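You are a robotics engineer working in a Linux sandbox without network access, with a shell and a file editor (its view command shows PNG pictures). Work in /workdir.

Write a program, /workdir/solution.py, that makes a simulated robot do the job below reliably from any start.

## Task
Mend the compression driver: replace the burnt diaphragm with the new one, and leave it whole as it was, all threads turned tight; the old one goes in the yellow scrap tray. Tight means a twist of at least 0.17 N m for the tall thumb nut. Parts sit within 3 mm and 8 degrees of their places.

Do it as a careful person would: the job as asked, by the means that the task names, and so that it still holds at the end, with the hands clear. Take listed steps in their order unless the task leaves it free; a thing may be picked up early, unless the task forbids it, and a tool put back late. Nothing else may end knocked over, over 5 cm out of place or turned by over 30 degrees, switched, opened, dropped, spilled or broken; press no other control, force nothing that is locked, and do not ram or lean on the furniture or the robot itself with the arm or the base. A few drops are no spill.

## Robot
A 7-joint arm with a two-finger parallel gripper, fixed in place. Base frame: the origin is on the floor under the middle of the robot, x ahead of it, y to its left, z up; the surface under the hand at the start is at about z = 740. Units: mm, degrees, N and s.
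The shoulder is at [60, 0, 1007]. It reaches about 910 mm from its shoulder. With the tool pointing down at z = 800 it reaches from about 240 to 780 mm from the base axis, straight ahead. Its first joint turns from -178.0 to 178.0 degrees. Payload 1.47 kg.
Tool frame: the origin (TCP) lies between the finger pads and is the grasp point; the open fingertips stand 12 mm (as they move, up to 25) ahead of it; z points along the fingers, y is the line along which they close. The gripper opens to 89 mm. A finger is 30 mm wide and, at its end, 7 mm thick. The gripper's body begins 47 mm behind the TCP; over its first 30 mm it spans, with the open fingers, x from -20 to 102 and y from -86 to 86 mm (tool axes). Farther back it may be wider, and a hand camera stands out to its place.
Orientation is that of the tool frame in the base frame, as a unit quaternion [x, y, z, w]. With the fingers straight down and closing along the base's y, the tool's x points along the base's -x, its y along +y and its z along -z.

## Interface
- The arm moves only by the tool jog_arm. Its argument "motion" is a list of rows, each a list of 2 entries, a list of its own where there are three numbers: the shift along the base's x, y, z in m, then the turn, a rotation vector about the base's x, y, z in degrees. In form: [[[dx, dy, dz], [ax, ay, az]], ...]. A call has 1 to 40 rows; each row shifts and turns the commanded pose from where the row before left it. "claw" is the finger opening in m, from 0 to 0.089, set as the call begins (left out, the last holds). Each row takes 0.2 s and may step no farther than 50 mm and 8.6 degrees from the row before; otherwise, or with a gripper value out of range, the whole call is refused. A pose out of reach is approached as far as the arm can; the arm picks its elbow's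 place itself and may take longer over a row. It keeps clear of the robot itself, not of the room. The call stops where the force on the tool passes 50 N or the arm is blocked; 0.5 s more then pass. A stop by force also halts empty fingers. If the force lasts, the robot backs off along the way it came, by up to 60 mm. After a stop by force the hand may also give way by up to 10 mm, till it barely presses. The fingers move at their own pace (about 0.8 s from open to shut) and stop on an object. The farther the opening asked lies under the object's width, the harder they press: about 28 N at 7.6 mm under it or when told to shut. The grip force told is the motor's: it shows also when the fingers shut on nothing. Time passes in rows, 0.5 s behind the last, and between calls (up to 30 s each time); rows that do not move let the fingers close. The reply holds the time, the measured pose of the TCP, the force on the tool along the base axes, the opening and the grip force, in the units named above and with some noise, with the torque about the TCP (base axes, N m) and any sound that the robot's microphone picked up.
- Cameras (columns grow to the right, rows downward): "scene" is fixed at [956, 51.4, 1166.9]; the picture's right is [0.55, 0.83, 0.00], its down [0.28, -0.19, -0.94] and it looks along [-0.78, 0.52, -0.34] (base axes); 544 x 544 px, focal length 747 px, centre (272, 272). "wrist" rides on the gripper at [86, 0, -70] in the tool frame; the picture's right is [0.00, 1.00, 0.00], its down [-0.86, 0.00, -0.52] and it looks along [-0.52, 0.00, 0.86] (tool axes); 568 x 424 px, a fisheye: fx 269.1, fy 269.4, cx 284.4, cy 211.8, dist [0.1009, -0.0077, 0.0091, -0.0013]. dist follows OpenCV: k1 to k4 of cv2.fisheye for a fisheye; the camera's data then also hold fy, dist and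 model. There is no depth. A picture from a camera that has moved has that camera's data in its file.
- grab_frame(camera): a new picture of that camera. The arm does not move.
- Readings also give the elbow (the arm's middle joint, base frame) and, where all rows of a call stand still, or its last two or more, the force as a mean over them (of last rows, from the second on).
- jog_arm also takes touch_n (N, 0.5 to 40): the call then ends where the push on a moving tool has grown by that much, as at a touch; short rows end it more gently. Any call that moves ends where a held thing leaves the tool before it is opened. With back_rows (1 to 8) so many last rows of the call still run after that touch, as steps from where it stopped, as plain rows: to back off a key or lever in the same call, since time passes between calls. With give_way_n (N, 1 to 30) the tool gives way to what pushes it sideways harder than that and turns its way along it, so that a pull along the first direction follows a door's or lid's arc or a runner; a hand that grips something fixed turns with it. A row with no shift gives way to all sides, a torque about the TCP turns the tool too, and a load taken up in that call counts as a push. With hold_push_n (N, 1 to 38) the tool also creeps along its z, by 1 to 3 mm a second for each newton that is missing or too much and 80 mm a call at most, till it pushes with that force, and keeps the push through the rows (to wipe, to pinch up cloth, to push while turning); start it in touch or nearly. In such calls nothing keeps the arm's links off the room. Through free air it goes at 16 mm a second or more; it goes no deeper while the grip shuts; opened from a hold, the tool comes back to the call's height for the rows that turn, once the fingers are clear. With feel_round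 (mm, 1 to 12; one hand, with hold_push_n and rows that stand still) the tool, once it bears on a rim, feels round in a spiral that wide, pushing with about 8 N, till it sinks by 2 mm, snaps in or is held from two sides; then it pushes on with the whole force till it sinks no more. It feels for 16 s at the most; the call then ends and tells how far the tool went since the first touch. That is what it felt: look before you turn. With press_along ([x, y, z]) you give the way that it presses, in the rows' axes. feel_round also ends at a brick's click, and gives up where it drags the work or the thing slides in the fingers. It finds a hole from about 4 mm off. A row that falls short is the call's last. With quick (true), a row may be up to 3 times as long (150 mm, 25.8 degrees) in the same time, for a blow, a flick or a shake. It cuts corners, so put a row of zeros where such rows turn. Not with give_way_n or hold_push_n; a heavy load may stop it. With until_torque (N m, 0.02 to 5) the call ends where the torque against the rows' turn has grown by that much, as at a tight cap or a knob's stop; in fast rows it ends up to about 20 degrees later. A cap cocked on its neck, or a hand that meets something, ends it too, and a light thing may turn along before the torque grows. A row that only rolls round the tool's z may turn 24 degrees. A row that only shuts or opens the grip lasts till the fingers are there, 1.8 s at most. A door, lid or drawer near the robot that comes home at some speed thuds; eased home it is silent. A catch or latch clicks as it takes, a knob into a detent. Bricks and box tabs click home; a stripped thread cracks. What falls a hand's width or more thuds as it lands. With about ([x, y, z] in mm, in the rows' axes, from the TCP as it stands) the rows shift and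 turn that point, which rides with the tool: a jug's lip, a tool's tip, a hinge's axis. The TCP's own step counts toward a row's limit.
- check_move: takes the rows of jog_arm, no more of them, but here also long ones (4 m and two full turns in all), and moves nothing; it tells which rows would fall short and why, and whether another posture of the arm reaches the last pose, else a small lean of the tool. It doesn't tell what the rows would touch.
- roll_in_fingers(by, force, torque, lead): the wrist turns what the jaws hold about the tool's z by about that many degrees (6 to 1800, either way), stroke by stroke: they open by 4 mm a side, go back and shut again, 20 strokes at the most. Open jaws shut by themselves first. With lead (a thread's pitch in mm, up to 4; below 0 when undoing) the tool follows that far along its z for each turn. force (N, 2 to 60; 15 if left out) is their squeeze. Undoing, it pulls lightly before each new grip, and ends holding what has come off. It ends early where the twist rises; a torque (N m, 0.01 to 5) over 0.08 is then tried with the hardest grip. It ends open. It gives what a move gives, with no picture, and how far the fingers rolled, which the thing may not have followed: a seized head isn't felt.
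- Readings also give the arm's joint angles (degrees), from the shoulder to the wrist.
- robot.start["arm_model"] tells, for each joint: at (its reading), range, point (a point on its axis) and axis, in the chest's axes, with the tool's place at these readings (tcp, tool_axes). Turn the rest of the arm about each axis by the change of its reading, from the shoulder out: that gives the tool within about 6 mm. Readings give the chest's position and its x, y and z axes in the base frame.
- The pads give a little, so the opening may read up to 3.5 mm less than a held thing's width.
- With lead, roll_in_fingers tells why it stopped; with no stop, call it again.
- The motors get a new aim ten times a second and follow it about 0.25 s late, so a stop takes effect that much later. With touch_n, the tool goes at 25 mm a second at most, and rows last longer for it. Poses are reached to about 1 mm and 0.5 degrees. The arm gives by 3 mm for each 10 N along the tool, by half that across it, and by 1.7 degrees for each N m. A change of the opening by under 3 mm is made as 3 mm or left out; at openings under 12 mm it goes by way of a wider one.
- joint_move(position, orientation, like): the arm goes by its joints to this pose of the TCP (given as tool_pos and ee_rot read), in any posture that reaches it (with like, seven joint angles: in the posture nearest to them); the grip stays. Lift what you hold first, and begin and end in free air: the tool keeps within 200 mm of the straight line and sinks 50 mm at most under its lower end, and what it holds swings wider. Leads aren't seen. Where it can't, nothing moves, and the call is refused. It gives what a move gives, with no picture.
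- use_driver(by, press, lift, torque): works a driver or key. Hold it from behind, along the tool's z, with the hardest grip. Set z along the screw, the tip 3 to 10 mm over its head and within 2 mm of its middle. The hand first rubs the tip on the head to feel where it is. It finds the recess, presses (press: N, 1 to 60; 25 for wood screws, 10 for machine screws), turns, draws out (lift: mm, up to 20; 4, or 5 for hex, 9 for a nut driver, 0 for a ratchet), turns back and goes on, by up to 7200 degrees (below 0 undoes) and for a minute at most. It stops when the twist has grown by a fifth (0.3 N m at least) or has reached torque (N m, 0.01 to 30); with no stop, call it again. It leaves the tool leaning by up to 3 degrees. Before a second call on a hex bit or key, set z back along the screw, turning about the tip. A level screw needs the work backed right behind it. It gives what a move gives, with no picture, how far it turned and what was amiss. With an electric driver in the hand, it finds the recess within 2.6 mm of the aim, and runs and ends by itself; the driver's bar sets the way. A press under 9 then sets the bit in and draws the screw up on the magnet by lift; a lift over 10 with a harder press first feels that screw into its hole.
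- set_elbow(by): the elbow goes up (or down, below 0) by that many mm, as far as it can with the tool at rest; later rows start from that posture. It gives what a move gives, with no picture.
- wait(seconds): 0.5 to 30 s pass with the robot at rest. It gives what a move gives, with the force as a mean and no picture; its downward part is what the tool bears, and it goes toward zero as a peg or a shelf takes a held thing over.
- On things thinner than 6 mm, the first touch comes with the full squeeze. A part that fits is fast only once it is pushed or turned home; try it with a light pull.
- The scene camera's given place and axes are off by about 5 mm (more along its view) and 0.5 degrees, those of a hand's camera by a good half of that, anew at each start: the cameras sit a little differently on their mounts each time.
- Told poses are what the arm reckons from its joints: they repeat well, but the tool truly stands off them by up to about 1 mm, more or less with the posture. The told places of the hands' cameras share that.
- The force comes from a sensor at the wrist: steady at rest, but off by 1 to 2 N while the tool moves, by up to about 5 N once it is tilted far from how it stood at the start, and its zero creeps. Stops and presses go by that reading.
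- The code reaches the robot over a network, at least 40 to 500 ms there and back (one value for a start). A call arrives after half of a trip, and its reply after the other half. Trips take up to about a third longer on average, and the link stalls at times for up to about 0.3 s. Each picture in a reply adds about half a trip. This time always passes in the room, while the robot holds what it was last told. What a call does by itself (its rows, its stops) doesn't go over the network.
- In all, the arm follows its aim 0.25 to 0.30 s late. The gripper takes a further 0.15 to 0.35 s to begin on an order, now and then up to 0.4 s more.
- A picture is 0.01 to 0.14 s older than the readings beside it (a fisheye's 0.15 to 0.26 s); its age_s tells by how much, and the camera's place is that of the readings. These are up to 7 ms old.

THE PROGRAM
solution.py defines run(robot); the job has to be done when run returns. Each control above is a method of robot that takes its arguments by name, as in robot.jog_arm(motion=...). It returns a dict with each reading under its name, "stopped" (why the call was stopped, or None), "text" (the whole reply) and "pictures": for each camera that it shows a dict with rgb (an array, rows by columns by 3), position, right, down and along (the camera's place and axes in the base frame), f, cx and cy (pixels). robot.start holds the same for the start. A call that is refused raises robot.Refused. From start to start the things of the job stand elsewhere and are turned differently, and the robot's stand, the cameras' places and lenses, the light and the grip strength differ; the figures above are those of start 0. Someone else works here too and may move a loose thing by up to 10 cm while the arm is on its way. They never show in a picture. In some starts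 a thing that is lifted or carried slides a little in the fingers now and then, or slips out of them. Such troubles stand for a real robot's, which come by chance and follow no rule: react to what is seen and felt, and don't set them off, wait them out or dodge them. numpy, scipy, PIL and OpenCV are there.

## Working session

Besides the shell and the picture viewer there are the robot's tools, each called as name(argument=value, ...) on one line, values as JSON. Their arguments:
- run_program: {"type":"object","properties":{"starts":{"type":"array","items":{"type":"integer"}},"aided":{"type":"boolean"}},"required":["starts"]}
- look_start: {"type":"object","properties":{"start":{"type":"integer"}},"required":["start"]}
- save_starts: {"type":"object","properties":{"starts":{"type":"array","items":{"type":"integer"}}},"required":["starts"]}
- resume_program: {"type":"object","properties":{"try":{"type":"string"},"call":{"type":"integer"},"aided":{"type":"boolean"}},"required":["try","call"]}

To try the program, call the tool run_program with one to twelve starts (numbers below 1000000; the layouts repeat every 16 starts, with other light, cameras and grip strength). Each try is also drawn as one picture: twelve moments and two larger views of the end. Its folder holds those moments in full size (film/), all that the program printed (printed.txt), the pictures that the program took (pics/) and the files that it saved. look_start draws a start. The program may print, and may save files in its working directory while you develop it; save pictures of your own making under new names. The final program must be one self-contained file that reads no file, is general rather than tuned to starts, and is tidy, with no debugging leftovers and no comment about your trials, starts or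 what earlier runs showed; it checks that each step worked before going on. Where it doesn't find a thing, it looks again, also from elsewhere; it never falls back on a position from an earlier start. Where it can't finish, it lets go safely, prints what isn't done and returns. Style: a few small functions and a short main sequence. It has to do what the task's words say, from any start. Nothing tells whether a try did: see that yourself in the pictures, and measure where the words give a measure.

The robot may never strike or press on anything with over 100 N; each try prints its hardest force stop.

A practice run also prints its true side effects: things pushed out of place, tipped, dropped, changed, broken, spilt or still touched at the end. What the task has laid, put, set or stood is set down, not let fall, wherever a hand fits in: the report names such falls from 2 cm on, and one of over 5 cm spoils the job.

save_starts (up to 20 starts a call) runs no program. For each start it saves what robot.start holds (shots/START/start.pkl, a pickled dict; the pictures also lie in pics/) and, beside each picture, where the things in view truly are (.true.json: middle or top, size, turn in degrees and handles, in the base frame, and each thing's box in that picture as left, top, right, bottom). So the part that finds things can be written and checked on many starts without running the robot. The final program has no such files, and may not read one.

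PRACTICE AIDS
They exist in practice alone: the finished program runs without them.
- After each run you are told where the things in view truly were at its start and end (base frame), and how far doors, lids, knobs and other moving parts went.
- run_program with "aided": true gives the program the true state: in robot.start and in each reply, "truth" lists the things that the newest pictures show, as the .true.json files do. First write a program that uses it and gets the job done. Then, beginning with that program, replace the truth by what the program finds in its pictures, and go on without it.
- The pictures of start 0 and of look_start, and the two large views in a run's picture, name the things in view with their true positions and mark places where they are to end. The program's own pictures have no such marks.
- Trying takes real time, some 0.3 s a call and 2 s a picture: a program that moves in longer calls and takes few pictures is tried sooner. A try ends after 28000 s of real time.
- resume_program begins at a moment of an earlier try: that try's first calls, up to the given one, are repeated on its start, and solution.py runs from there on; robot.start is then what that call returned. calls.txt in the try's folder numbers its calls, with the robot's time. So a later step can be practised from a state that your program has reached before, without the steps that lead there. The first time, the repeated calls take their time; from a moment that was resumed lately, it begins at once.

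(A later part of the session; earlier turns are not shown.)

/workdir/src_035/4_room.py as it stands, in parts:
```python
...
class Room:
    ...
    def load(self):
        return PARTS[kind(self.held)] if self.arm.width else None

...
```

View /workdir/pics/a.png

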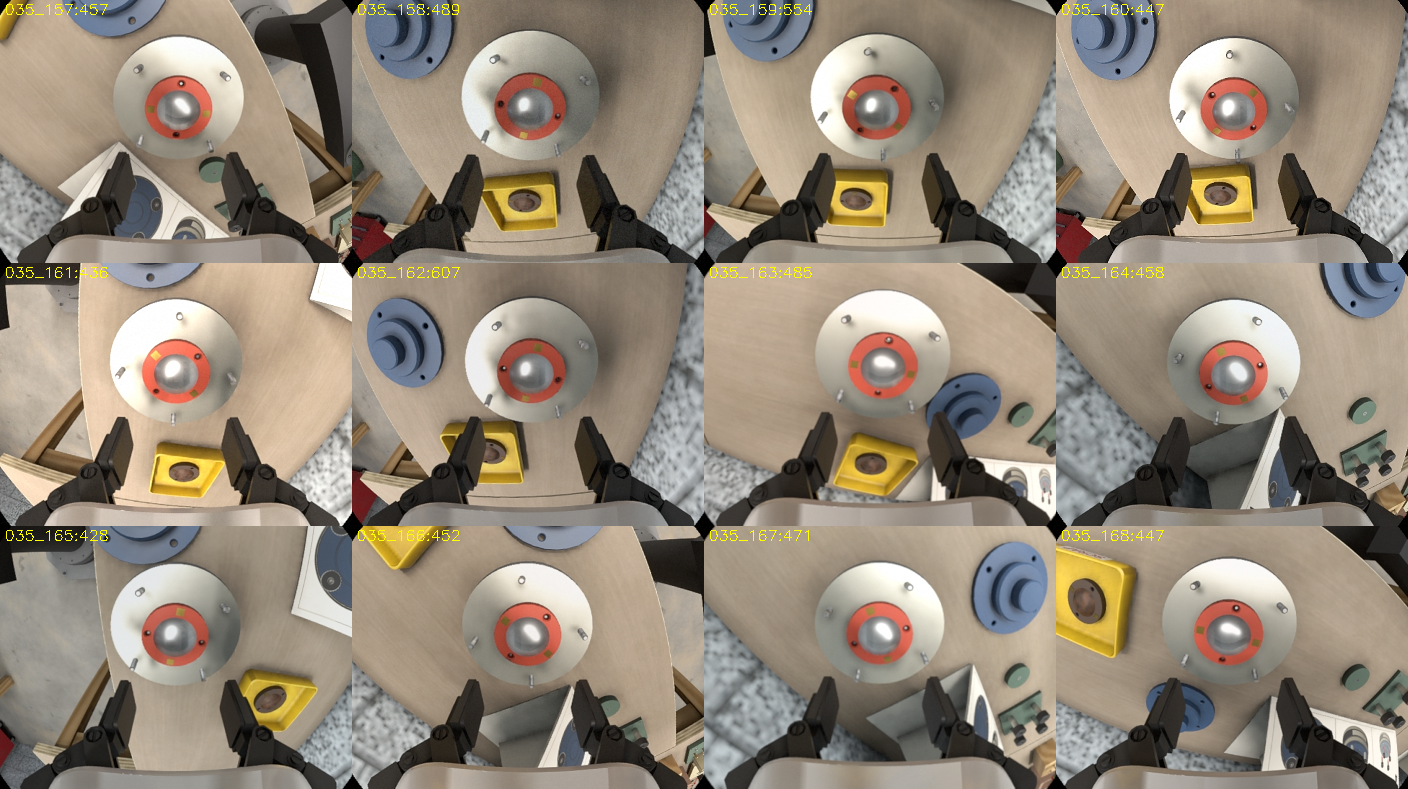

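```bash
cd /workdir && cp -r src src_035b; grep -H "left the tool" runs/035_*/log.txt | sed 's/runs.035_start//; s/.log.txt//' | cut -c1-200; awk '/===== screw on nut 3/,/===== screw on nut 4/' runs/035_start164/log.txt | grep -v picture | cut -c1-210 | sed -n '1,200p' | grep -E "##|0.0128" | head -40
```

```text
161:628 1276.5 jog_ [361.7, -31.7, 54.2] 215  -> [-22.6, 488.8, 814.3] 114.1 F [-0.1, -1.1, -0.9] M [0.15, -0.01, 0.03] g 12.8 0.0 j 13.7 -10.0 stopped in row 17: the held thing left the tool; the com
162:626 1001.1 jog_ [0.0, 0.0, 20.0] 0  -> [267.8, 349.6, 807.4] -45.6 F [1.1, -0.5, 1.5] M [0.06, 0.17, -0.01] g 23.5 0.1 j 7.0 105.2 stopped in row 7: the held thing left the tool; the commanded pos
162:764 1290.8 jog_ [0.0, 0.0, 20.0] 0  -> [-101.5, 409.1, 823.8] -108.2 F [0.8, -0.2, 1.3] M [0.02, 0.13, 0.01] g 12.4 0.0 j 54.7 -128.3 stopped in row 7: the held thing left the tool; the commanded 
162:855 1495.5 jog_ [366.8, 97.3, 62.6] 208  -> [68.4, 349.4, 823.6] 62.3 F [1.6, -0.7, 0.8] M [0.09, 0.26, 0.0] g 12.4 0.1 j 22.4 22.5 stopped in row 12: the held thing left the tool; the commanded p
163:283 641.1 jog_ [41.4, 135.9, -56.1] 2  -> [341.7, -225.6, 873.7] -48.7 F [0.6, 0.3, -0.3] M [-0.03, 0.07, 0.0] g 24.4 0.1 j -12.8 13.5 stopped in row 8: the held thing left the tool; the commanded
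## ===== screw on nut 3 1112.0 
## follow [-0.1  -0.13 -0.16  0.   -0.    0.26] 0.77
## locate nut 3 last [-96.89 558.51 748.05] fit [-96.9  558.52 747.77   0.    -0.   109.79] 0.82
## grab nut 3 [-96.9  558.52 802.77   0.    -0.   110.69] 0.38
536 1156.0 jog_ [0.0, 0.0, 0.0] 0 {'claw': 0.0128} -> [-96.5, 558.6, 802.5] 110.8 F [-0.37, 0.17, 0.52] M [-0.04, -0.01, 0.03] g 24.8 28.2 j -3.6 -7.1  
## route nut 3 160.04 155.72
## hold nut 3 [ -0.14   0.13 -54.73  -0.29   0.22  -0.98] -> [  0.71   0.37 -54.09  -0.58   0.28  -0.98] 0.87
##     square [  1.01   0.72 -53.97  -0.     0.    -0.98] 0.88
## approach nut 3 [-0.31 -0.31  0.43]
## start 0.43 [224.3 690.8 857.1] [-0.69  3.37  3.87]
552 1192.6 jog_ [0.0, 0.0, 0.0] -288 {'until_torque': 0.12, 'claw': 0.0128} -> [225.3, 689.0, 857.1] -67.8 F [2.54, -2.81, 0.42] M [-0.06, -0.18, 0.0] g 24.8 27.5 j -5.4 144.1  
554 1202.2 jog_ [0.0, 0.0, 0.0] -288 {'until_torque': 0.12, 'claw': 0.0128} -> [225.3, 689.3, 857.3] -67.8 F [2.95, -1.02, 0.96] M [-0.12, -0.18, 0.02] g 24.5 27.9 j -5.2 144.1  
556 1211.7 jog_ [0.0, 0.0, 0.0] -288 {'until_torque': 0.12, 'claw': 0.0128} -> [225.2, 688.9, 856.0] -67.7 F [2.92, -0.89, 0.49] M [-0.03, -0.03, 0.04] g 24.8 27.8 j -5.0 144.0  
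558 1221.2 jog_ [0.0, 0.0, 0.0] -288 {'until_torque': 0.12, 'claw': 0.0128} -> [225.2, 689.6, 855.4] -68.0 F [2.58, 1.69, 0.41] M [0.03, -0.07, 0.04] g 24.5 28.0 j -4.9 144.2  
560 1230.3 jog_ [0.0, 0.0, 0.0] -288 {'until_torque': 0.12, 'claw': 0.0128} -> [225.1, 690.0, 855.3] -67.3 F [-0.33, -0.64, 0.58] M [0.0, -0.05, 0.01] g 24.8 28.2 j -5.4 143.5  
562 1240.8 jog_ [0.0, 0.0, 0.0] -288 {'until_torque': 0.12, 'claw': 0.0128} -> [224.9, 689.9, 854.0] -67.4 F [-0.52, -1.22, 0.55] M [0.06, -0.06, 0.0] g 24.8 28.5 j -5.2 143.6  
564 1252.1 jog_ [0.0, 0.0, 0.0] -288 {'until_torque': 0.12, 'claw': 0.0128} -> [225.1, 689.6, 853.5] -67.6 F [0.96, 0.62, 0.29] M [0.06, 0.05, -0.01] g 24.5 27.9 j -4.4 143.8  
566 1260.5 jog_ [0.0, 0.0, 0.0] -288 {'until_torque': 0.12, 'claw': 0.0128} -> [224.9, 690.2, 853.4] 116.1 F [-0.1, -0.1, 0.5] M [0.0, -0.03, -0.03] g 24.8 27.9 j 1.6 -39.5 stopped in row 9: the torque grew by 
## on nut 3 2120.49 1 axis [224.96 689.96 853.29] goal [224.12 690.8  798.     0.     0.     0.  ]
## locate nut 3 last [223.18 690.53 798.  ] fit [225.29 689.71 797.76   0.     0.    -0.  ] 0.79
## ===== screw on nut 4 1282.6 
```

run_program(starts=[169,170,171,172,173,174,175,176,177,178,179,180])

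```text
start 169: the program ran to its end; ended at 1828 s after 867 calls; force stops 0; side effects: none; picture: runs/036_start169/film.png
truly, at the start (base frame, mm): compression driver middle [316.0, 471.0, 773.0], turned -30.0 degrees; new diaphragm middle [49.0, 494.0, 752.0], turned -133.0 degrees; driver cover middle [316.0, 471.0, 809.0], turned -30.0 degrees; tall thumb nut middle [271.0, 459.0, 819.0], turned -30.0 degrees; tall thumb nut middle [328.0, 426.0, 819.0], turned -30.0 degrees; tall thumb nut middle [361.0, 483.0, 819.0], turned -30.0 degrees; tall thumb nut middle [304.0, 516.0, 819.0], turned -30.0 degrees; yellow scrap tray top [505.0, 472.0, 744.0], turned 0.0 degrees; scrap tray middle [505.0, 472.0, 754.0], turned 0.0 degrees; leaflet middle [-15.0, 643.0, 873.0], turned 0.0 degrees
truly, at the end (base frame, mm): compression driver middle [316.0, 470.0, 773.0], turned -31.0 degrees; driver cover middle [315.0, 470.0, 809.0], turned -32.0 degrees; tall thumb nut middle [270.0, 459.0, 819.0], turned -168.0 degrees; tall thumb nut middle [327.0, 425.0, 819.0], turned -175.0 degrees; tall thumb nut middle [361.0, 482.0, 819.0], turned -176.0 degrees; tall thumb nut middle [304.0, 516.0, 819.0], turned -177.0 degrees; burnt diaphragm middle [501.0, 475.0, 752.0], turned -34.0 degrees; yellow scrap tray top [505.0, 472.0, 744.0], turned 0.0 degrees; scrap tray middle [505.0, 472.0, 754.0], turned 0.0 degrees; leaflet middle [-15.0, 643.0, 873.0], turned 0.0 degrees
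truly, parts that move: electric cross screwdriver shaft turns from 0 (shut) to 360 (open) degrees: -0 at the start, -0 to -0 on the way, -0 at the end
nut 1 is tight at 0.28 N m
nut 3 is tight at 0.26 N m
nut 2 is tight at 0.33 N m
nut 4 is tight at 0.28 N m
the driver is mended

start 170: the program ran to its end; ended at 2250 s after 1158 calls; force stops 0; side effects: none; picture: runs/036_start170/film.png
truly, at the start (base frame, mm): compression driver middle [376.0, 569.0, 773.0], turned -11.0 degrees; new diaphragm middle [174.0, 297.0, 748.0], turned -142.0 degrees; driver cover middle [376.0, 569.0, 809.0], turned -11.0 degrees; tall thumb nut middle [337.0, 544.0, 819.0], turned -11.0 degrees; tall thumb nut middle [402.0, 531.0, 819.0], turned -11.0 degrees; tall thumb nut middle [415.0, 595.0, 819.0], turned -11.0 degrees; tall thumb nut middle [350.0, 608.0, 819.0], turned -11.0 degrees; yellow scrap tray top [505.0, 422.0, 744.0], turned 0.0 degrees
truly, at the end (base frame, mm): compression driver middle [375.0, 570.0, 773.0], turned -11.0 degrees; driver cover middle [375.0, 569.0, 809.0], turned -11.0 degrees; tall thumb nut middle [337.0, 543.0, 819.0], turned -69.0 degrees; tall thumb nut middle [402.0, 531.0, 819.0], turned 60.0 degrees; tall thumb nut middle [414.0, 596.0, 819.0], turned 29.0 degrees; tall thumb nut middle [349.0, 608.0, 819.0], turned -41.0 degrees; burnt diaphragm middle [501.0, 426.0, 752.0], turned -114.0 degrees; yellow scrap tray top [505.0, 422.0, 744.0], turned 0.0 degrees; scrap tray middle [505.0, 422.0, 754.0], turned 0.0 degrees; leaflet middle [-20.0, 582.0, 873.0], turned 4.0 degrees
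truly, parts that move: way bar (green end pushed in: it drives in; red: o slides from -5 (shut) to 5 (open) mm: 5 at the start, 5 to 5 on the way, 5 at the end; electric cross screwdriver shaft turns from 0 (shut) to 360 (open) degrees: -0 at the start, -0 to -0 on the way, -0 at the end
the nut slipped from the fingers
the nut slipped from the fingers
nut 1 is tight at 0.25 N m
nut 3 is tight at 0.27 N m
nut 2 is tight at 0.25 N m
nut 4 is tight at 0.26 N m
the driver is mended

start 171: the program ran to its end; ended at 1744 s after 876 calls; force stops 0; side effects: none; picture: runs/036_start171/film.png
truly, at the start (base frame, mm): compression driver middle [293.0, 479.0, 773.0], turned -20.0 degrees; new diaphragm middle [157.0, 416.0, 748.0], turned -92.0 degrees; driver cover middle [293.0, 479.0, 809.0], turned -20.0 degrees; tall thumb nut middle [251.0, 459.0, 819.0], turned -20.0 degrees; tall thumb nut middle [313.0, 436.0, 819.0], turned -20.0 degrees; tall thumb nut middle [336.0, 498.0, 819.0], turned -20.0 degrees; tall thumb nut middle [274.0, 521.0, 819.0], turned -20.0 degrees; yellow scrap tray top [505.0, 422.0, 744.0], turned 0.0 degrees; scrap tray middle [505.0, 422.0, 754.0], turned 0.0 degrees
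truly, at the end (base frame, mm): compression driver middle [293.0, 478.0, 773.0], turned -20.0 degrees; driver cover middle [294.0, 478.0, 809.0], turned -20.0 degrees; tall thumb nut middle [251.0, 459.0, 819.0], turned -158.0 degrees; tall thumb nut middle [313.0, 436.0, 819.0], turned 86.0 degrees; tall thumb nut middle [336.0, 498.0, 819.0], turned -160.0 degrees; tall thumb nut middle [274.0, 521.0, 819.0], turned 99.0 degrees; burnt diaphragm middle [500.0, 426.0, 752.0], turned 65.0 degrees; yellow scrap tray top [505.0, 422.0, 744.0], turned 0.0 degrees; leaflet middle [-12.0, 595.0, 873.0], turned 1.0 degrees; scrap tray middle [505.0, 422.0, 754.0], turned 0.0 degrees
truly, parts that move: electric cross screwdriver shaft turns from 0 (shut) to 360 (open) degrees: -0 at the start, -0 to -0 on the way, -0 at the end; way bar (green end pushed in: it drives in; red: o slides from -5 (shut) to 5 (open) mm: 5 at the start, 5 to 5 on the way, 5 at the end
nut 1 is tight at 0.24 N m
nut 3 is tight at 0.26 N m
nut 2 is tight at 0.26 N m
nut 4 is tight at 0.33 N m
the driver is mended

start 172: the program ran to its end; ended at 399 s after 186 calls; force stops 0; side effects: none; picture: runs/036_start172/film.png
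truly, at the start (base frame, mm): compression driver middle [233.0, 604.0, 773.0], turned 18.0 degrees; new diaphragm middle [124.0, 466.0, 748.0], turned 180.0 degrees; driver cover middle [233.0, 604.0, 809.0], turned 18.0 degrees; tall thumb nut middle [212.0, 563.0, 819.0], turned 18.0 degrees; tall thumb nut middle [275.0, 583.0, 819.0], turned 18.0 degrees; tall thumb nut middle [255.0, 646.0, 819.0], turned 18.0 degrees; tall thumb nut middle [192.0, 626.0, 819.0], turned 18.0 degrees; yellow scrap tray top [405.0, 472.0, 744.0], turned 0.0 degrees; leaflet middle [-85.0, 622.0, 873.0], turned 0.0 degrees
truly, at the end (base frame, mm): compression driver middle [233.0, 605.0, 773.0], turned 18.0 degrees; new diaphragm middle [124.0, 466.0, 748.0], turned 180.0 degrees; driver cover middle [233.0, 605.0, 809.0], turned 18.0 degrees; tall thumb nut middle [255.0, 646.0, 819.0], turned 18.0 degrees; tall thumb nut middle [192.0, 626.0, 819.0], turned 18.0 degrees; yellow scrap tray top [405.0, 472.0, 744.0], turned 0.0 degrees; scrap tray middle [405.0, 472.0, 754.0], turned 0.0 degrees; leaflet middle [-85.0, 622.0, 873.0], turned 0.0 degrees
truly, parts that move: electric cross screwdriver shaft turns from 0 (shut) to 360 (open) degrees: -0 at the start, -0 to -0 on the way, -0 at the end; way bar (green end pushed in: it drives in; red: o slides from -5 (shut) to 5 (open) mm: 5 at the start, 5 to 5 on the way, 5 at the end
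stopped: the hand has no room to turn a nut; not done: take off nut 4, take off nut 3, take off the cover, scrap the burnt diaphragm, see that it lies in the tray, put in the new diaphragm, put the cover back, screw on nut 3, screw on nut 4, screw on nut 2, screw on nut 1, tighten nut 1, tighten nut 3, tighten nut 2, tighten nut 4

start 173: the program ran to its end; ended at 1825 s after 892 calls; force stops 0; side effects: none; picture: runs/036_start173/film.png
truly, at the start (base frame, mm): compression driver middle [191.0, 402.0, 773.0], turned 47.0 degrees; new diaphragm middle [314.0, 578.0, 748.0], turned -3.0 degrees; driver cover middle [191.0, 402.0, 809.0], turned 47.0 degrees; tall thumb nut middle [193.0, 355.0, 819.0], turned 47.0 degrees; tall thumb nut middle [238.0, 404.0, 819.0], turned 47.0 degrees; tall thumb nut middle [190.0, 449.0, 819.0], turned 47.0 degrees; tall thumb nut middle [145.0, 400.0, 819.0], turned 47.0 degrees; yellow scrap tray top [455.0, 472.0, 744.0], turned 0.0 degrees; leaflet middle [-19.0, 609.0, 873.0], turned -2.0 degrees; scrap tray middle [455.0, 472.0, 754.0], turned 0.0 degrees
truly, at the end (base frame, mm): compression driver middle [191.0, 402.0, 773.0], turned 47.0 degrees; driver cover middle [191.0, 402.0, 809.0], turned 47.0 degrees; tall thumb nut middle [193.0, 356.0, 819.0], turned -96.0 degrees; tall thumb nut middle [238.0, 404.0, 819.0], turned -96.0 degrees; tall thumb nut middle [190.0, 449.0, 819.0], turned -76.0 degrees; tall thumb nut middle [145.0, 401.0, 819.0], turned -91.0 degrees; burnt diaphragm middle [451.0, 474.0, 752.0], turned 60.0 degrees; yellow scrap tray top [455.0, 472.0, 744.0], turned 0.0 degrees; leaflet middle [-19.0, 609.0, 873.0], turned -2.0 degrees; scrap tray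 middle [455.0, 472.0, 754.0], turned 0.0 degrees
nut 1 is tight at 0.31 N m
nut 3 is tight at 0.25 N m
nut 2 is tight at 0.25 N m
nut 4 is tight at 0.25 N m
the driver is mended

start 174: the program ran to its end; ended at 1844 s after 890 calls; force stops 0; side effects: none; picture: runs/036_start174/film.png
truly, at the start (base frame, mm): compression driver middle [318.0, 463.0, 773.0], turned -22.0 degrees; new diaphragm middle [58.0, 314.0, 748.0], turned 34.0 degrees; driver cover middle [318.0, 463.0, 809.0], turned -22.0 degrees; tall thumb nut middle [275.0, 444.0, 819.0], turned -22.0 degrees; tall thumb nut middle [336.0, 420.0, 819.0], turned -22.0 degrees; tall thumb nut middle [360.0, 481.0, 819.0], turned -22.0 degrees; tall thumb nut middle [299.0, 506.0, 819.0], turned -22.0 degrees; yellow scrap tray top [505.0, 422.0, 744.0], turned 0.0 degrees; leaflet middle [8.0, 557.0, 873.0], turned 1.0 degrees
truly, at the end (base frame, mm): compression driver middle [317.0, 463.0, 773.0], turned -22.0 degrees; driver cover middle [318.0, 463.0, 809.0], turned -23.0 degrees; tall thumb nut middle [274.0, 445.0, 819.0], turned 180.0 degrees; tall thumb nut middle [336.0, 420.0, 819.0], turned 85.0 degrees; tall thumb nut middle [360.0, 481.0, 819.0], turned 87.0 degrees; tall thumb nut middle [299.0, 506.0, 819.0], turned -133.0 degrees; burnt diaphragm middle [510.0, 426.0, 752.0], turned 64.0 degrees; yellow scrap tray top [505.0, 422.0, 744.0], turned 0.0 degrees; scrap tray middle [505.0, 422.0, 754.0], turned 0.0 degrees; leaflet middle [8.0, 557.0, 873.0], turned 1.0 degrees
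truly, parts that move: way bar (green end pushed in: it drives in; red: o slides from -5 (shut) to 5 (open) mm: 5 at the start, 5 to 5 on the way, 5 at the end; electric cross screwdriver shaft turns from 0 (shut) to 360 (open) degrees: -0 at the start, -0 to -0 on the way, -0 at the end
nut 1 is tight at 0.24 N m
nut 3 is tight at 0.25 N m
nut 2 is tight at 0.24 N m
nut 4 is tight at 0.30 N m
the driver is mended

start 175: the program ran to its end; ended at 2025 s after 1318 calls; force stops 0; side effects: none; picture: runs/036_start175/film.png
truly, at the start (base frame, mm): compression driver middle [222.0, 462.0, 773.0], turned 53.0 degrees; new diaphragm middle [-36.0, 431.0, 748.0], turned -22.0 degrees; driver cover middle [222.0, 462.0, 809.0], turned 53.0 degrees; tall thumb nut middle [228.0, 416.0, 819.0], turned 53.0 degrees; tall thumb nut middle [268.0, 468.0, 819.0], turned 53.0 degrees; tall thumb nut middle [215.0, 508.0, 819.0], turned 53.0 degrees; tall thumb nut middle [175.0, 455.0, 819.0], turned 53.0 degrees; yellow scrap tray top [405.0, 422.0, 744.0], turned 0.0 degrees; scrap tray middle [405.0, 422.0, 754.0], turned 0.0 degrees; brass thumb nut middle [725.0, 260.0, 747.0], turned 180.0 degrees; nylon clamp washer middle [725.0, 335.0, 744.0], turned 180.0 degrees
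truly, at the end (base frame, mm): compression driver middle [222.0, 462.0, 773.0], turned 53.0 degrees; driver cover middle [222.0, 461.0, 809.0], turned 53.0 degrees; tall thumb nut middle [228.0, 415.0, 819.0], turned -58.0 degrees; tall thumb nut middle [268.0, 468.0, 819.0], turned 156.0 degrees; tall thumb nut middle [215.0, 508.0, 819.0], turned -92.0 degrees; tall thumb nut middle [175.0, 455.0, 819.0], turned -84.0 degrees; burnt diaphragm middle [401.0, 424.0, 752.0], turned 151.0 degrees; yellow scrap tray top [405.0, 422.0, 744.0], turned 0.0 degrees; scrap tray middle [405.0, 422.0, 754.0], turned 0.0 degrees; leaflet middle [-101.0, 588.0, 873.0], turned 1.0 degrees
truly, parts that move: way bar (green end pushed in: it drives in; red: o slides from -5 (shut) to 5 (open) mm: 5 at the start, 5 to 5 on the way, 5 at the end; electric cross screwdriver shaft turns from 0 (shut) to 360 (open) degrees: -0 at the start, -0 to -0 on the way, -0 at the end
nut 1 is tight at 0.29 N m
nut 3 is tight at 0.27 N m
nut 2 is tight at 0.28 N m
nut 4 is tight at 0.28 N m
the driver is mended

start 176: the program ran to its end; ended at 1458 s after 729 calls; force stops 0; side effects: none; picture: runs/036_start176/film.png
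truly, at the start (base frame, mm): compression driver middle [331.0, 519.0, 773.0], turned -48.0 degrees; new diaphragm middle [144.0, 495.0, 748.0], turned 69.0 degrees; driver cover middle [331.0, 519.0, 809.0], turned -48.0 degrees; tall thumb nut middle [285.0, 522.0, 819.0], turned -48.0 degrees; tall thumb nut middle [329.0, 473.0, 819.0], turned -48.0 degrees; tall thumb nut middle [378.0, 517.0, 819.0], turned -48.0 degrees; tall thumb nut middle [334.0, 566.0, 819.0], turned -48.0 degrees; yellow scrap tray top [505.0, 472.0, 744.0], turned 0.0 degrees; leaflet middle [12.0, 649.0, 873.0], turned 0.0 degrees
truly, at the end (base frame, mm): compression driver middle [332.0, 513.0, 773.0], turned -49.0 degrees; driver cover middle [333.0, 513.0, 809.0], turned -49.0 degrees; tall thumb nut middle [-53.0, 404.0, 769.0], turned 65.0 degrees; tall thumb nut middle [372.0, 395.0, 750.0], turned -19.0 degrees; tall thumb nut middle [379.0, 510.0, 819.0], turned 76.0 degrees; tall thumb nut middle [335.0, 559.0, 819.0], turned -172.0 degrees; burnt diaphragm middle [502.0, 477.0, 752.0], turned -115.0 degrees; yellow scrap tray top [505.0, 472.0, 744.0], turned 0.0 degrees; scrap tray middle [505.0, 472.0, 754.0], turned 0.0 degrees; leaflet middle [12.0, 649.0, 873.0], turned 0.0 degrees
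truly, parts that move: way bar (green end pushed in: it drives in; red: o slides from -5 (shut) to 5 (open) mm: 5 at the start, 5 to 5 on the way, 5 at the end; electric cross screwdriver shaft turns from 0 (shut) to 360 (open) degrees: -0 at the start, -0 to -0 on the way, -0 at the end
the nut slipped from the fingers
stopped: the fingers missed a nut; not done: screw on nut 2, screw on nut 1, tighten nut 1, tighten nut 3, tighten nut 2, tighten nut 4

start 177: the program ran to its end; ended at 2003 s after 866 calls; force stops 0; side effects: none; picture: runs/036_start177/film.png
truly, at the start (base frame, mm): compression driver middle [152.0, 519.0, 773.0], turned 53.0 degrees; new diaphragm middle [-74.0, 483.0, 748.0], turned 60.0 degrees; driver cover middle [152.0, 519.0, 809.0], turned 53.0 degrees; tall thumb nut middle [158.0, 473.0, 819.0], turned 53.0 degrees; tall thumb nut middle [198.0, 526.0, 819.0], turned 53.0 degrees; tall thumb nut middle [145.0, 565.0, 819.0], turned 53.0 degrees; tall thumb nut middle [105.0, 513.0, 819.0], turned 53.0 degrees; yellow scrap tray top [355.0, 572.0, 744.0], turned 0.0 degrees; scrap tray middle [355.0, 572.0, 754.0], turned 0.0 degrees
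truly, at the end (base frame, mm): compression driver middle [152.0, 519.0, 773.0], turned 52.0 degrees; driver cover middle [152.0, 519.0, 809.0], turned 52.0 degrees; tall thumb nut middle [158.0, 473.0, 819.0], turned -99.0 degrees; tall thumb nut middle [198.0, 525.0, 819.0], turned 156.0 degrees; tall thumb nut middle [146.0, 565.0, 819.0], turned -58.0 degrees; tall thumb nut middle [106.0, 513.0, 819.0], turned -94.0 degrees; burnt diaphragm middle [359.0, 575.0, 752.0], turned 140.0 degrees; yellow scrap tray top [355.0, 572.0, 744.0], turned 0.0 degrees; scrap tray middle [355.0, 572.0, 754.0], turned 0.0 degrees; leaflet middle [-164.0, 737.0, 873.0], turned 2.0 degrees
the nut slipped from the fingers
nut 1 is tight at 0.26 N m
nut 3 is tight at 0.32 N m
nut 2 is tight at 0.29 N m
nut 4 is tight at 0.27 N m
the driver is mended

start 178: the program ran to its end; ended at 2188 s after 1012 calls; force stops 0; side effects: none; picture: runs/036_start178/film.png
truly, at the start (base frame, mm): compression driver middle [298.0, 506.0, 773.0], turned -17.0 degrees; new diaphragm middle [148.0, 299.0, 748.0], turned 24.0 degrees; driver cover middle [298.0, 506.0, 809.0], turned -17.0 degrees; tall thumb nut middle [257.0, 484.0, 819.0], turned -17.0 degrees; tall thumb nut middle [320.0, 465.0, 819.0], turned -17.0 degrees; tall thumb nut middle [339.0, 528.0, 819.0], turned -17.0 degrees; tall thumb nut middle [276.0, 547.0, 819.0], turned -17.0 degrees; yellow scrap tray top [455.0, 422.0, 744.0], turned 0.0 degrees; leaflet middle [-67.0, 532.0, 873.0], turned -1.0 degrees
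truly, at the end (base frame, mm): compression driver middle [298.0, 506.0, 773.0], turned -17.0 degrees; driver cover middle [298.0, 506.0, 809.0], turned -16.0 degrees; tall thumb nut middle [257.0, 484.0, 819.0], turned -136.0 degrees; tall thumb nut middle [320.0, 465.0, 819.0], turned 93.0 degrees; tall thumb nut middle [339.0, 528.0, 819.0], turned 90.0 degrees; tall thumb nut middle [276.0, 547.0, 819.0], turned 175.0 degrees; burnt diaphragm middle [460.0, 427.0, 752.0], turned 65.0 degrees; yellow scrap tray top [455.0, 422.0, 744.0], turned 0.0 degrees; scrap tray middle [455.0, 422.0, 754.0], turned 0.0 degrees; leaflet middle [-67.0, 532.0, 873.0], turned -1.0 degrees
truly, parts that move: electric cross screwdriver shaft turns from 0 (shut) to 360 (open) degrees: -0 at the start, -0 to -0 on the way, -0 at the end; way bar (green end pushed in: it drives in; red: o slides from -5 (shut) to 5 (open) mm: 5 at the start, 5 to 5 on the way, 5 at the end
nut 1 is tight at 0.24 N m
nut 3 is tight at 0.25 N m
nut 2 is tight at 0.25 N m
nut 4 is tight at 0.24 N m
the driver is mended

start 179: the program ran to its end; ended at 1939 s after 912 calls; force stops 0; side effects: none; picture: runs/036_start179/film.png
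truly, at the start (base frame, mm): compression driver middle [315.0, -311.0, 773.0], turned -82.0 degrees; new diaphragm middle [381.0, 13.0, 754.0], turned -179.0 degrees; driver cover middle [315.0, -311.0, 809.0], turned -82.0 degrees; tall thumb nut middle [278.0, -283.0, 819.0], turned -82.0 degrees; tall thumb nut middle [288.0, -348.0, 819.0], turned -82.0 degrees; tall thumb nut middle [353.0, -339.0, 819.0], turned -82.0 degrees; tall thumb nut middle [343.0, -273.0, 819.0], turned -82.0 degrees; yellow scrap tray top [511.0, -261.0, 744.0], turned 176.0 degrees; leaflet middle [534.0, 41.0, 873.0], turned -88.0 degrees; scrap tray middle [511.0, -261.0, 754.0], turned 176.0 degrees
truly, at the end (base frame, mm): compression driver middle [316.0, -311.0, 773.0], turned -82.0 degrees; driver cover middle [316.0, -312.0, 809.0], turned -82.0 degrees; tall thumb nut middle [279.0, -283.0, 819.0], turned 138.0 degrees; tall thumb nut middle [287.0, -348.0, 819.0], turned 118.0 degrees; tall thumb nut middle [353.0, -339.0, 819.0], turned 119.0 degrees; tall thumb nut middle [344.0, -274.0, 819.0], turned 134.0 degrees; burnt diaphragm middle [506.0, -263.0, 752.0], turned -80.0 degrees; yellow scrap tray top [511.0, -261.0, 744.0], turned 176.0 degrees; scrap tray middle [511.0, -261.0, 754.0], turned 176.0 degrees; leaflet middle [534.0, 41.0, 873.0], turned -88.0 degrees
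the nut slipped from the fingers
nut 1 is tight at 0.27 N m
nut 3 is tight at 0.25 N m
nut 2 is tight at 0.25 N m
nut 4 is tight at 0.25 N m
the driver is mended

start 180: the program ran to its end; ended at 2082 s after 1305 calls; force stops 0; side effects: none; picture: runs/036_start180/film.png
truly, at the start (base frame, mm): compression driver middle [187.0, 662.0, 773.0], turned -7.0 degrees; new diaphragm middle [-13.0, 496.0, 754.0], turned 107.0 degrees; driver cover middle [187.0, 662.0, 809.0], turned -7.0 degrees; tall thumb nut middle [151.0, 634.0, 819.0], turned -7.0 degrees; tall thumb nut middle [216.0, 626.0, 819.0], turned -7.0 degrees; tall thumb nut middle [224.0, 691.0, 819.0], turned -7.0 degrees; tall thumb nut middle [159.0, 699.0, 819.0], turned -7.0 degrees; yellow scrap tray top [405.0, 572.0, 744.0], turned 0.0 degrees; electric cross screwdriver middle [-467.0, 449.0, 899.0], turned 0.0 degrees; way bar (green end pushed in: it drives in; red: o middle [-467.0, 444.0, 848.0], slid to 5.0 (shut -5.0, open 5.0); electric cross screwdriver shaft middle [-467.0, 450.0, 795.0], turned to -0.0 degrees (shut 0.0, open 360.0); leaflet middle [-115.0, 743.0, 873.0], turned 0.0 degrees; woofer screw middle [-445.0, 329.0, 756.0], turned 180.0 degrees; cross screwdriver middle [-551.0, 450.0, 841.0], turned 0.0 degrees; woofer screw middle [-445.0, 293.0, 756.0], turned 180.0 degrees; tool block middle [-510.0, 450.0, 775.0], turned 0.0 degrees
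truly, at the end (base frame, mm): compression driver middle [188.0, 662.0, 773.0], turned -7.0 degrees; driver cover middle [188.0, 663.0, 809.0], turned -7.0 degrees; tall thumb nut middle [151.0, 634.0, 819.0], turned 100.0 degrees; tall thumb nut middle [216.0, 625.0, 819.0], turned 101.0 degrees; tall thumb nut middle [224.0, 691.0, 819.0], turned -153.0 degrees; tall thumb nut middle [159.0, 699.0, 819.0], turned 68.0 degrees; burnt diaphragm middle [401.0, 576.0, 752.0], turned 66.0 degrees; yellow scrap tray top [405.0, 572.0, 744.0], turned 0.0 degrees; leaflet middle [-115.0, 743.0, 873.0], turned 0.0 degrees; scrap tray middle [405.0, 572.0, 754.0], turned 0.0 degrees
truly, parts that move: way bar (green end pushed in: it drives in; red: o slides from -5 (shut) to 5 (open) mm: 5 at the start, 5 to 5 on the way, 5 at the end; electric cross screwdriver shaft turns from 0 (shut) to 360 (open) degrees: -0 at the start, -0 to -0 on the way, -0 at the end
nut 1 is tight at 0.26 N m
nut 3 is tight at 0.24 N m
nut 2 is tight at 0.24 N m
nut 4 is tight at 0.26 N m
the driver is mended
```

```bash
cd /workdir; python3 - <<'E'
import pickle,numpy as np,glob
np.set_printoptions(precision=1,suppress=True)
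for f in sorted(glob.glob('runs/0[23]*_start*/room03.pkl')):
    s=int(f.split('start')[1].split('/')[0])
    if s%16 in (12,4):
        d=pickle.load(open(f,'rb'))
        print(f.split('/')[1],d['leaflet'][[0,1,5]],np.round(d['depth']),d['inward'])
E
grep "^##" runs/036_start172/log.txt | head -14 | cut -c1-200; awk '/===== screw on nut 2/,0' runs/036_start176/log.txt | grep -v " picture" | cut -c1-215 | tail -n 62
```

```text
021_start4 [-107.3  651.5    0.2] [184. 845.] [0. 1. 0.]
022_start116 [-114.5  647.6    0.1] [181. 840.] [-0.  1.  0.]
023_start12 [-86.9 526.4   0.3] [139. 749.] [0. 1. 0.]
024_start12 [-86.7 525.9   0.5] [141. 750.] [0. 1. 0.]
025_start12 [-87.  526.7   0.3] [140. 749.] [0. 1. 0.]
026_start12 [-86.7 526.7   0.3] [138. 748.] [-0.  1.  0.]
027_start12 [-86.9 525.9   0.5] [138. 748.] [-0.  1.  0.]
028_start124 [-83.6 526.7  -0.1] [139. 743.] [-0.  1.  0.]
029_start132 [-113.4  649.3   -0.8] [185. 835.] [0. 1. 0.]
030_start140 [-85.1 528.1   0.2] [303. 748.] [-0.  1.  0.]
032_start12 [-87.  526.1   0.5] [303. 747.] [-0.  1.  0.]
033_start4 [-108.1  651.8    0.2] [400. 846.] [0. 1. 0.]
034_start12 [-86.8 525.8   0.6] [304. 748.] [-0.  1.  0.]
035_start164 [-117.3  649.6    0.1] [401. 847.] [0. 1. 0.]
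036_start172 [-82.8 530.3  -1.3] [294. 750.] [0. 1. 0.]
036_start180 [-119.9  651.2    0.4] [391. 852.] [0. 1. 0.]
## ===== find the things 0.0 
## edges [-0.  1.  0.] 296.92 746.98
## ===== find the driver 14.0 
## calib [237.39 605.91 740.     0.     0.    21.  ] [233.51 604.9  742.41   0.    -0.    17.69   2.82   0.3    0.     0.08   0.25   0.04] 0.77
## level 740.2 [2.82 0.3  2.21 0.08 0.25 0.04]
## ===== find the plate 54.2 
## plate [-124.51  432.32  740.48    0.      0.     -0.07] 0.82
## edges [0. 1. 0.] 294.3 749.7
## ===== take off nut 1 78.8 
## locate nut 1 last [212.1  563.45 798.2 ] fit [212.22 563.21 798.59   0.    -0.    -0.  ] 0.77
## off nut 1 2208.0 axis [212.01 562.89 858.11] seen [212.22 563.21 798.59   0.    -0.    -0.  ] stud [212.1  563.45 740.2 ]
## route nut 1 146.0 105.37
## hold nut 1 [ -0.  -0. -55.   0.   0.   0.] -> [  0.22  -0.12 -54.66   0.24  -1.15  -0.  ] 0.68
##     square [ -0.17  -0.31 -54.49   0.    -0.    -0.  ] 0.73
680 1350.6 jog_ [12.6, -60.1, -6.4] -2  -> [313.9, 539.1, 882.5] -47.9 F [0.9, 0.7, -0.5] M [-0.09, 0.16, 0.01] g 70.4 0.0 j -30.3 101.4  
681 1351.6 set_ [0.0, 0.0, 0.0] 0 {'by': 300} -> [314.5, 538.4, 882.0] -48.0 F [0.6, 0.3, -0.4] M [-0.05, 0.1, 0.0] g 70.4 0.1 j -22.8 104.3  ['out of reach, approached as far as the arm can: row 1']
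682 1352.6 jog_ [0.0, 0.0, 0.0] 0  -> [314.5, 538.3, 881.8] -48.0 F [0.59, 0.52, -0.55] M [-0.13, 0.1, 0.0] g 70.4 0.0 j -22.8 104.3  
685 1359.9 jog_ [61.4, -24.5, 10.0] 220  -> [375.7, 512.6, 891.1] 172.5 F [0.6, 0.4, -1.0] M [-0.05, 0.11, 0.01] g 70.4 0.1 j 15.2 -108.9  
686 1360.9 jog_ [0.0, 0.0, 0.0] 0  -> [375.6, 512.7, 891.5] 172.3 F [0.86, 0.48, -0.49] M [-0.11, 0.16, 0.0] g 70.4 0.0 j 15.2 -108.7  
## follow [-0.25  0.22 -0.08  0.   -0.    0.13] 0.68
689 1365.2 jog_ [-351.7, -97.5, -63.5] 36  -> [24.0, 414.8, 828.6] -152.1 F [0.6, 0.5, -0.5] M [-0.06, 0.1, 0.01] g 70.4 0.0 j 37.1 -109.8  
690 1366.2 set_ [0.0, 0.0, 0.0] 0 {'by': 300} -> [24.4, 415.0, 828.6] -152.2 F [0.4, 0.5, -0.4] M [-0.07, 0.06, 0.0] g 70.4 0.0 j 37.1 -109.9  ['out of reach, approached as far as the arm can: row 1']
691 1367.2 jog_ [0.0, 0.0, 0.0] 0  -> [24.4, 415.0, 828.6] -152.2 F [0.46, 0.64, -0.25] M [-0.07, 0.1, 0.0] g 70.4 0.1 j 37.1 -109.9  
693 1368.3 set_ [0.0, 0.0, 0.0] 0 {'by': 300} -> [24.4, 415.0, 828.6] -152.2 F [0.5, 0.6, -0.1] M [-0.09, 0.08, 0.0] g 70.4 0.0 j 37.1 -109.9  ['out of reach, approached as far as the arm can: row 1']
695 1375.8 jog_ [-66.1, -2.4, 10.0] -220  -> [-42.5, 412.2, 838.2] -12.3 F [0.5, 0.6, -0.4] M [-0.09, 0.1, 0.01] g 70.4 0.1 j 33.4 118.6  
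696 1376.7 set_ [0.0, 0.0, 0.0] 0 {'by': 300} -> [-42.4, 412.2, 838.2] -12.1 F [0.4, 0.6, -0.3] M [-0.1, 0.07, 0.0] g 70.4 0.0 j 33.4 118.5  ['out of reach, approached as far as the arm can: row 1']
697 1377.7 jog_ [0.0, 0.0, 0.0] 0  -> [-42.4, 412.2, 838.2] -12.1 F [0.6, 0.52, -0.42] M [-0.07, 0.08, 0.0] g 70.4 0.1 j 33.4 118.5  
## locate nut 2 last [  3.02 403.9  747.95] fit [  2.79 403.74 748.1   -0.     0.    99.82] 0.76
## grab nut 2 [  2.79 403.74 803.1   -0.     0.   -11.93] 1.35
699 1379.5 set_ [0.0, 0.0, 0.0] 0 {'by': 300} -> [-42.4, 412.2, 838.2] -12.1 F [0.6, 0.3, -0.3] M [-0.06, 0.1, 0.0] g 70.4 0.1 j 33.4 118.5  ['out of reach, approached as far as the arm can: row 1']
701 1382.0 jog_ [45.2, -8.5, -11.1] 0 {'claw': 0.0358} -> [2.7, 404.1, 826.8] -12.2 F [0.5, 0.5, -0.2] M [-0.07, 0.07, 0.01] g 35.6 0.0 j 31.0 111.6  
702 1382.9 set_ [0.0, 0.0, 0.0] 0 {'by': 300} -> [2.4, 404.0, 826.8] -12.2 F [0.5, 0.7, -0.1] M [-0.1, 0.08, 0.0] g 35.6 0.0 j 31.0 111.7  ['out of reach, approached as far as the arm can: row 1']
703 1383.9 jog_ [0.0, 0.0, 0.0] 0  -> [2.4, 404.0, 826.8] -12.2 F [0.62, 0.57, -0.3] M [-0.08, 0.09, 0.01] g 35.6 0.1 j 31.0 111.7  
704 1386.1 jog_ [-0.0, -0.0, -24.0] 0 {'touch_n': 4} -> [2.4, 403.5, 802.6] -12.1 F [0.8, 0.4, -0.4] M [-0.05, 0.14, 0.0] g 35.6 0.2 j 30.4 114.5  
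705 1388.3 jog_ [0.0, 0.0, 0.0] 0 {'claw': 0.0128} -> [2.5, 403.5, 802.6] -12.1 F [0.93, 0.55, -0.46] M [-0.08, 0.15, 0.01] g 24.8 27.8 j 30.4 114.5  
706 1390.3 jog_ [0.0, 0.0, 20.0] 0  -> [1.9, 404.3, 823.3] -12.2 F [0.7, 0.5, -1.0] M [-0.08, 0.12, -0.01] g 24.8 28.1 j 31.2 112.1  
## route nut 2 145.39 103.01
708 1397.9 jog_ [327.2, 69.4, 52.3] 216  -> [330.6, 471.6, 875.6] -156.1 F [0.4, 0.6, -0.5] M [-0.09, 0.07, 0.0] g 24.8 28.0 j 32.0 -133.9  
709 1398.9 jog_ [0.0, 0.0, 0.0] 0  -> [330.6, 471.6, 875.7] -156.2 F [0.59, 0.72, -0.56] M [-0.08, 0.11, 0.0] g 24.8 27.8 j 32.0 -133.9  
## hold nut 2 [  0.21   0.51 -54.5    0.23   0.02 111.88] -> [ -0.06   0.27 -54.27   0.65   0.24 111.88] 0.93
##     square [  0.13  -0.15 -54.23   0.     0.   111.88] 0.97
711 1400.4 jog_ [-0.5, 1.0, -10.6] 0 {'touch_n': 3} -> [330.0, 472.9, 865.0] -156.2 F [0.4, 0.4, -0.7] M [-0.06, 0.06, 0.01] g 24.8 28.1 j 31.6 -133.2  
712 1401.4 jog_ [0.0, 0.0, 0.0] 0  -> [330.1, 472.9, 865.2] -156.2 F [0.64, 0.27, -0.81] M [-0.05, 0.1, 0.0] g 24.8 27.4 j 31.7 -133.2  
713 1403.1 jog_ [0.0, 0.0, -14.0] 0 {'touch_n': 3.0} -> [330.2, 473.2, 859.4] -156.2 F [0.9, 0.6, -0.7] M [-0.09, 0.15, 0.01] g 24.8 27.4 j 31.5 -133.0 stopped in row 5: the force on the tool changed by as much as w
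714 1420.5 jog_ [0.0, 0.0, 0.0] 0 {'hold_push_n': 6, 'feel_round': 4, 'press_along': [0, 0, -1]} -> [329.4, 470.4, 856.1] -160.1 F [0.66, 0.5, 4.69] M [0.02, 0.02, -0.02] g 24.5 27.9 j 31.6 -128.5  ['the tool went s
## approach nut 2 [-0.71 -2.25 -1.03]
715 1423.7 jog_ [-0.2, -0.1, -3.0] -60  -> [329.3, 469.7, 855.8] 140.4 F [4.46, 7.45, 6.78] M [-0.22, 0.12, 0.01] g 24.5 27.9 j 22.9 -73.1  
## start -1.03 [329.3 469.7 855.8] [3.87 6.73 7.34]
716 1424.9 jog_ [0.0, 0.0, 1.5] 0  -> [329.3, 469.7, 855.7] 140.0 F [5.0, 8.34, 4.87] M [-0.05, 0.09, 0.02] g 24.5 28.7 j 22.8 -72.7  
717 1426.1 jog_ [0.0, 0.0, 1.5] 0  -> [329.3, 469.7, 855.7] 139.9 F [5.8, 9.66, 1.58] M [0.05, 0.02, 0.02] g 24.5 27.8 j 22.8 -72.7  
718 1427.3 jog_ [0.0, 0.0, 1.5] 0  -> [329.2, 469.5, 855.8] 139.9 F [6.15, 10.35, -0.24] M [0.04, 0.01, 0.0] g 24.5 27.7 j 22.8 -72.7  
719 1428.6 jog_ [0.0, 0.0, 1.5] 0  -> [328.7, 468.2, 855.5] 139.9 F [6.2, 9.66, -2.49] M [0.04, 0.15, -0.01] g 24.5 28.4 j 22.9 -72.8  
720 1429.8 jog_ [0.0, 0.0, 1.5] 0  -> [328.4, 467.7, 855.5] 139.9 F [5.78, 8.93, -3.86] M [0.1, 0.07, -0.02] g 24.5 28.1 j 22.9 -72.8  
721 1431.0 jog_ [0.0, 0.0, 1.5] 0  -> [328.1, 466.9, 855.7] 139.8 F [5.34, 8.91, -6.12] M [0.05, 0.08, -0.03] g 24.5 28.1 j 22.9 -72.9  
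722 1433.8 jog_ [-1.1, -2.8, -4.2] 64 {'claw': 0.0338} -> [325.6, 461.9, 853.0] -155.4 F [0.6, 0.8, -0.2] M [-0.11, 0.11, 0.0] g 33.5 0.2 j 33.9 -133.1  
723 1438.2 jog_ [0.0, 0.0, 0.0] -288 {'until_torque': 0.12, 'claw': 0.0128} -> [321.1, 463.1, 852.3] -83.7 F [-4.77, 1.1, -0.5] M [-0.04, 0.35, 0.03] g 24.5 28.1 j -9.5 141.8  
724 1443.1 jog_ [-0.8, 0.1, -0.6] 288 {'claw': 0.0338} -> [324.2, 461.9, 853.0] -155.4 F [1.1, 0.6, -0.3] M [-0.06, 0.2, 0.0] g 34.4 0.1 j 34.3 -132.7  
725 1446.5 jog_ [0.0, 0.0, 0.0] -288 {'until_torque': 0.12, 'claw': 0.0128} -> [319.9, 468.3, 853.5] 19.0 F [1.0, 0.2, -0.9] M [-0.03, 0.15, 0.0] g 24.5 27.9 j 8.2 43.3 stopped in row 12: the torque grew by the amou
726 1449.9 jog_ [7.5, -0.8, 3.3] 185 {'claw': 0.0338} -> [327.1, 468.2, 856.8] -154.9 F [0.2, 0.5, -0.7] M [-0.06, 0.05, 0.0] g 33.5 0.0 j 36.5 -132.4  ['heard: thud']
727 1454.3 jog_ [0.0, 0.0, 0.0] -288 {'until_torque': 0.12, 'claw': 0.0128} -> [327.3, 467.7, 857.3] -83.0 F [0.63, 0.42, -0.58] M [-0.06, 0.08, 0.0] g 12.4 0.0 j -5.2 141.8  
## Traceback (most recent call last):
  File "solution.py", line 1539, in run
    step(room, *arguments)
    ~~~~^^^^^^^^^^^^^^^^^^
  File "solution.py", line 1199, in move
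    if put(room, goal):
       ~~~^^^^^^^^^^^^
  File "solution.py", line 1372, in screw_on
    turned, axis = stroke(room, axis, high, low, until_torque=SNUG)
                   ~~~~~~^^^^^^^^^^^^^^^^^^^^^^^^^^^^^^^^^^^^^^^^^^
  File "solution.py", line 1307, in stroke
    raise Trouble("the fingers missed a nut")
<run_path>.Trouble: the fingers missed a nut

728 1456.5 jog_ [0.0, 0.0, 0.0] 0 {'claw': 0.04} -> [327.2, 467.8, 857.3] -83.5 F [0.72, 0.43, -0.57] M [-0.09, 0.15, 0.0] g 39.7 0.1 j -5.2 142.2  
729 1458.3 jog_ [0.0, 0.0, 103.1] 0  -> [327.5, 467.1, 960.2] -83.5 F [0.7, 0.2, -0.6] M [-0.05, 0.12, 0.0] g 39.7 0.1 j -5.1 142.9  
```

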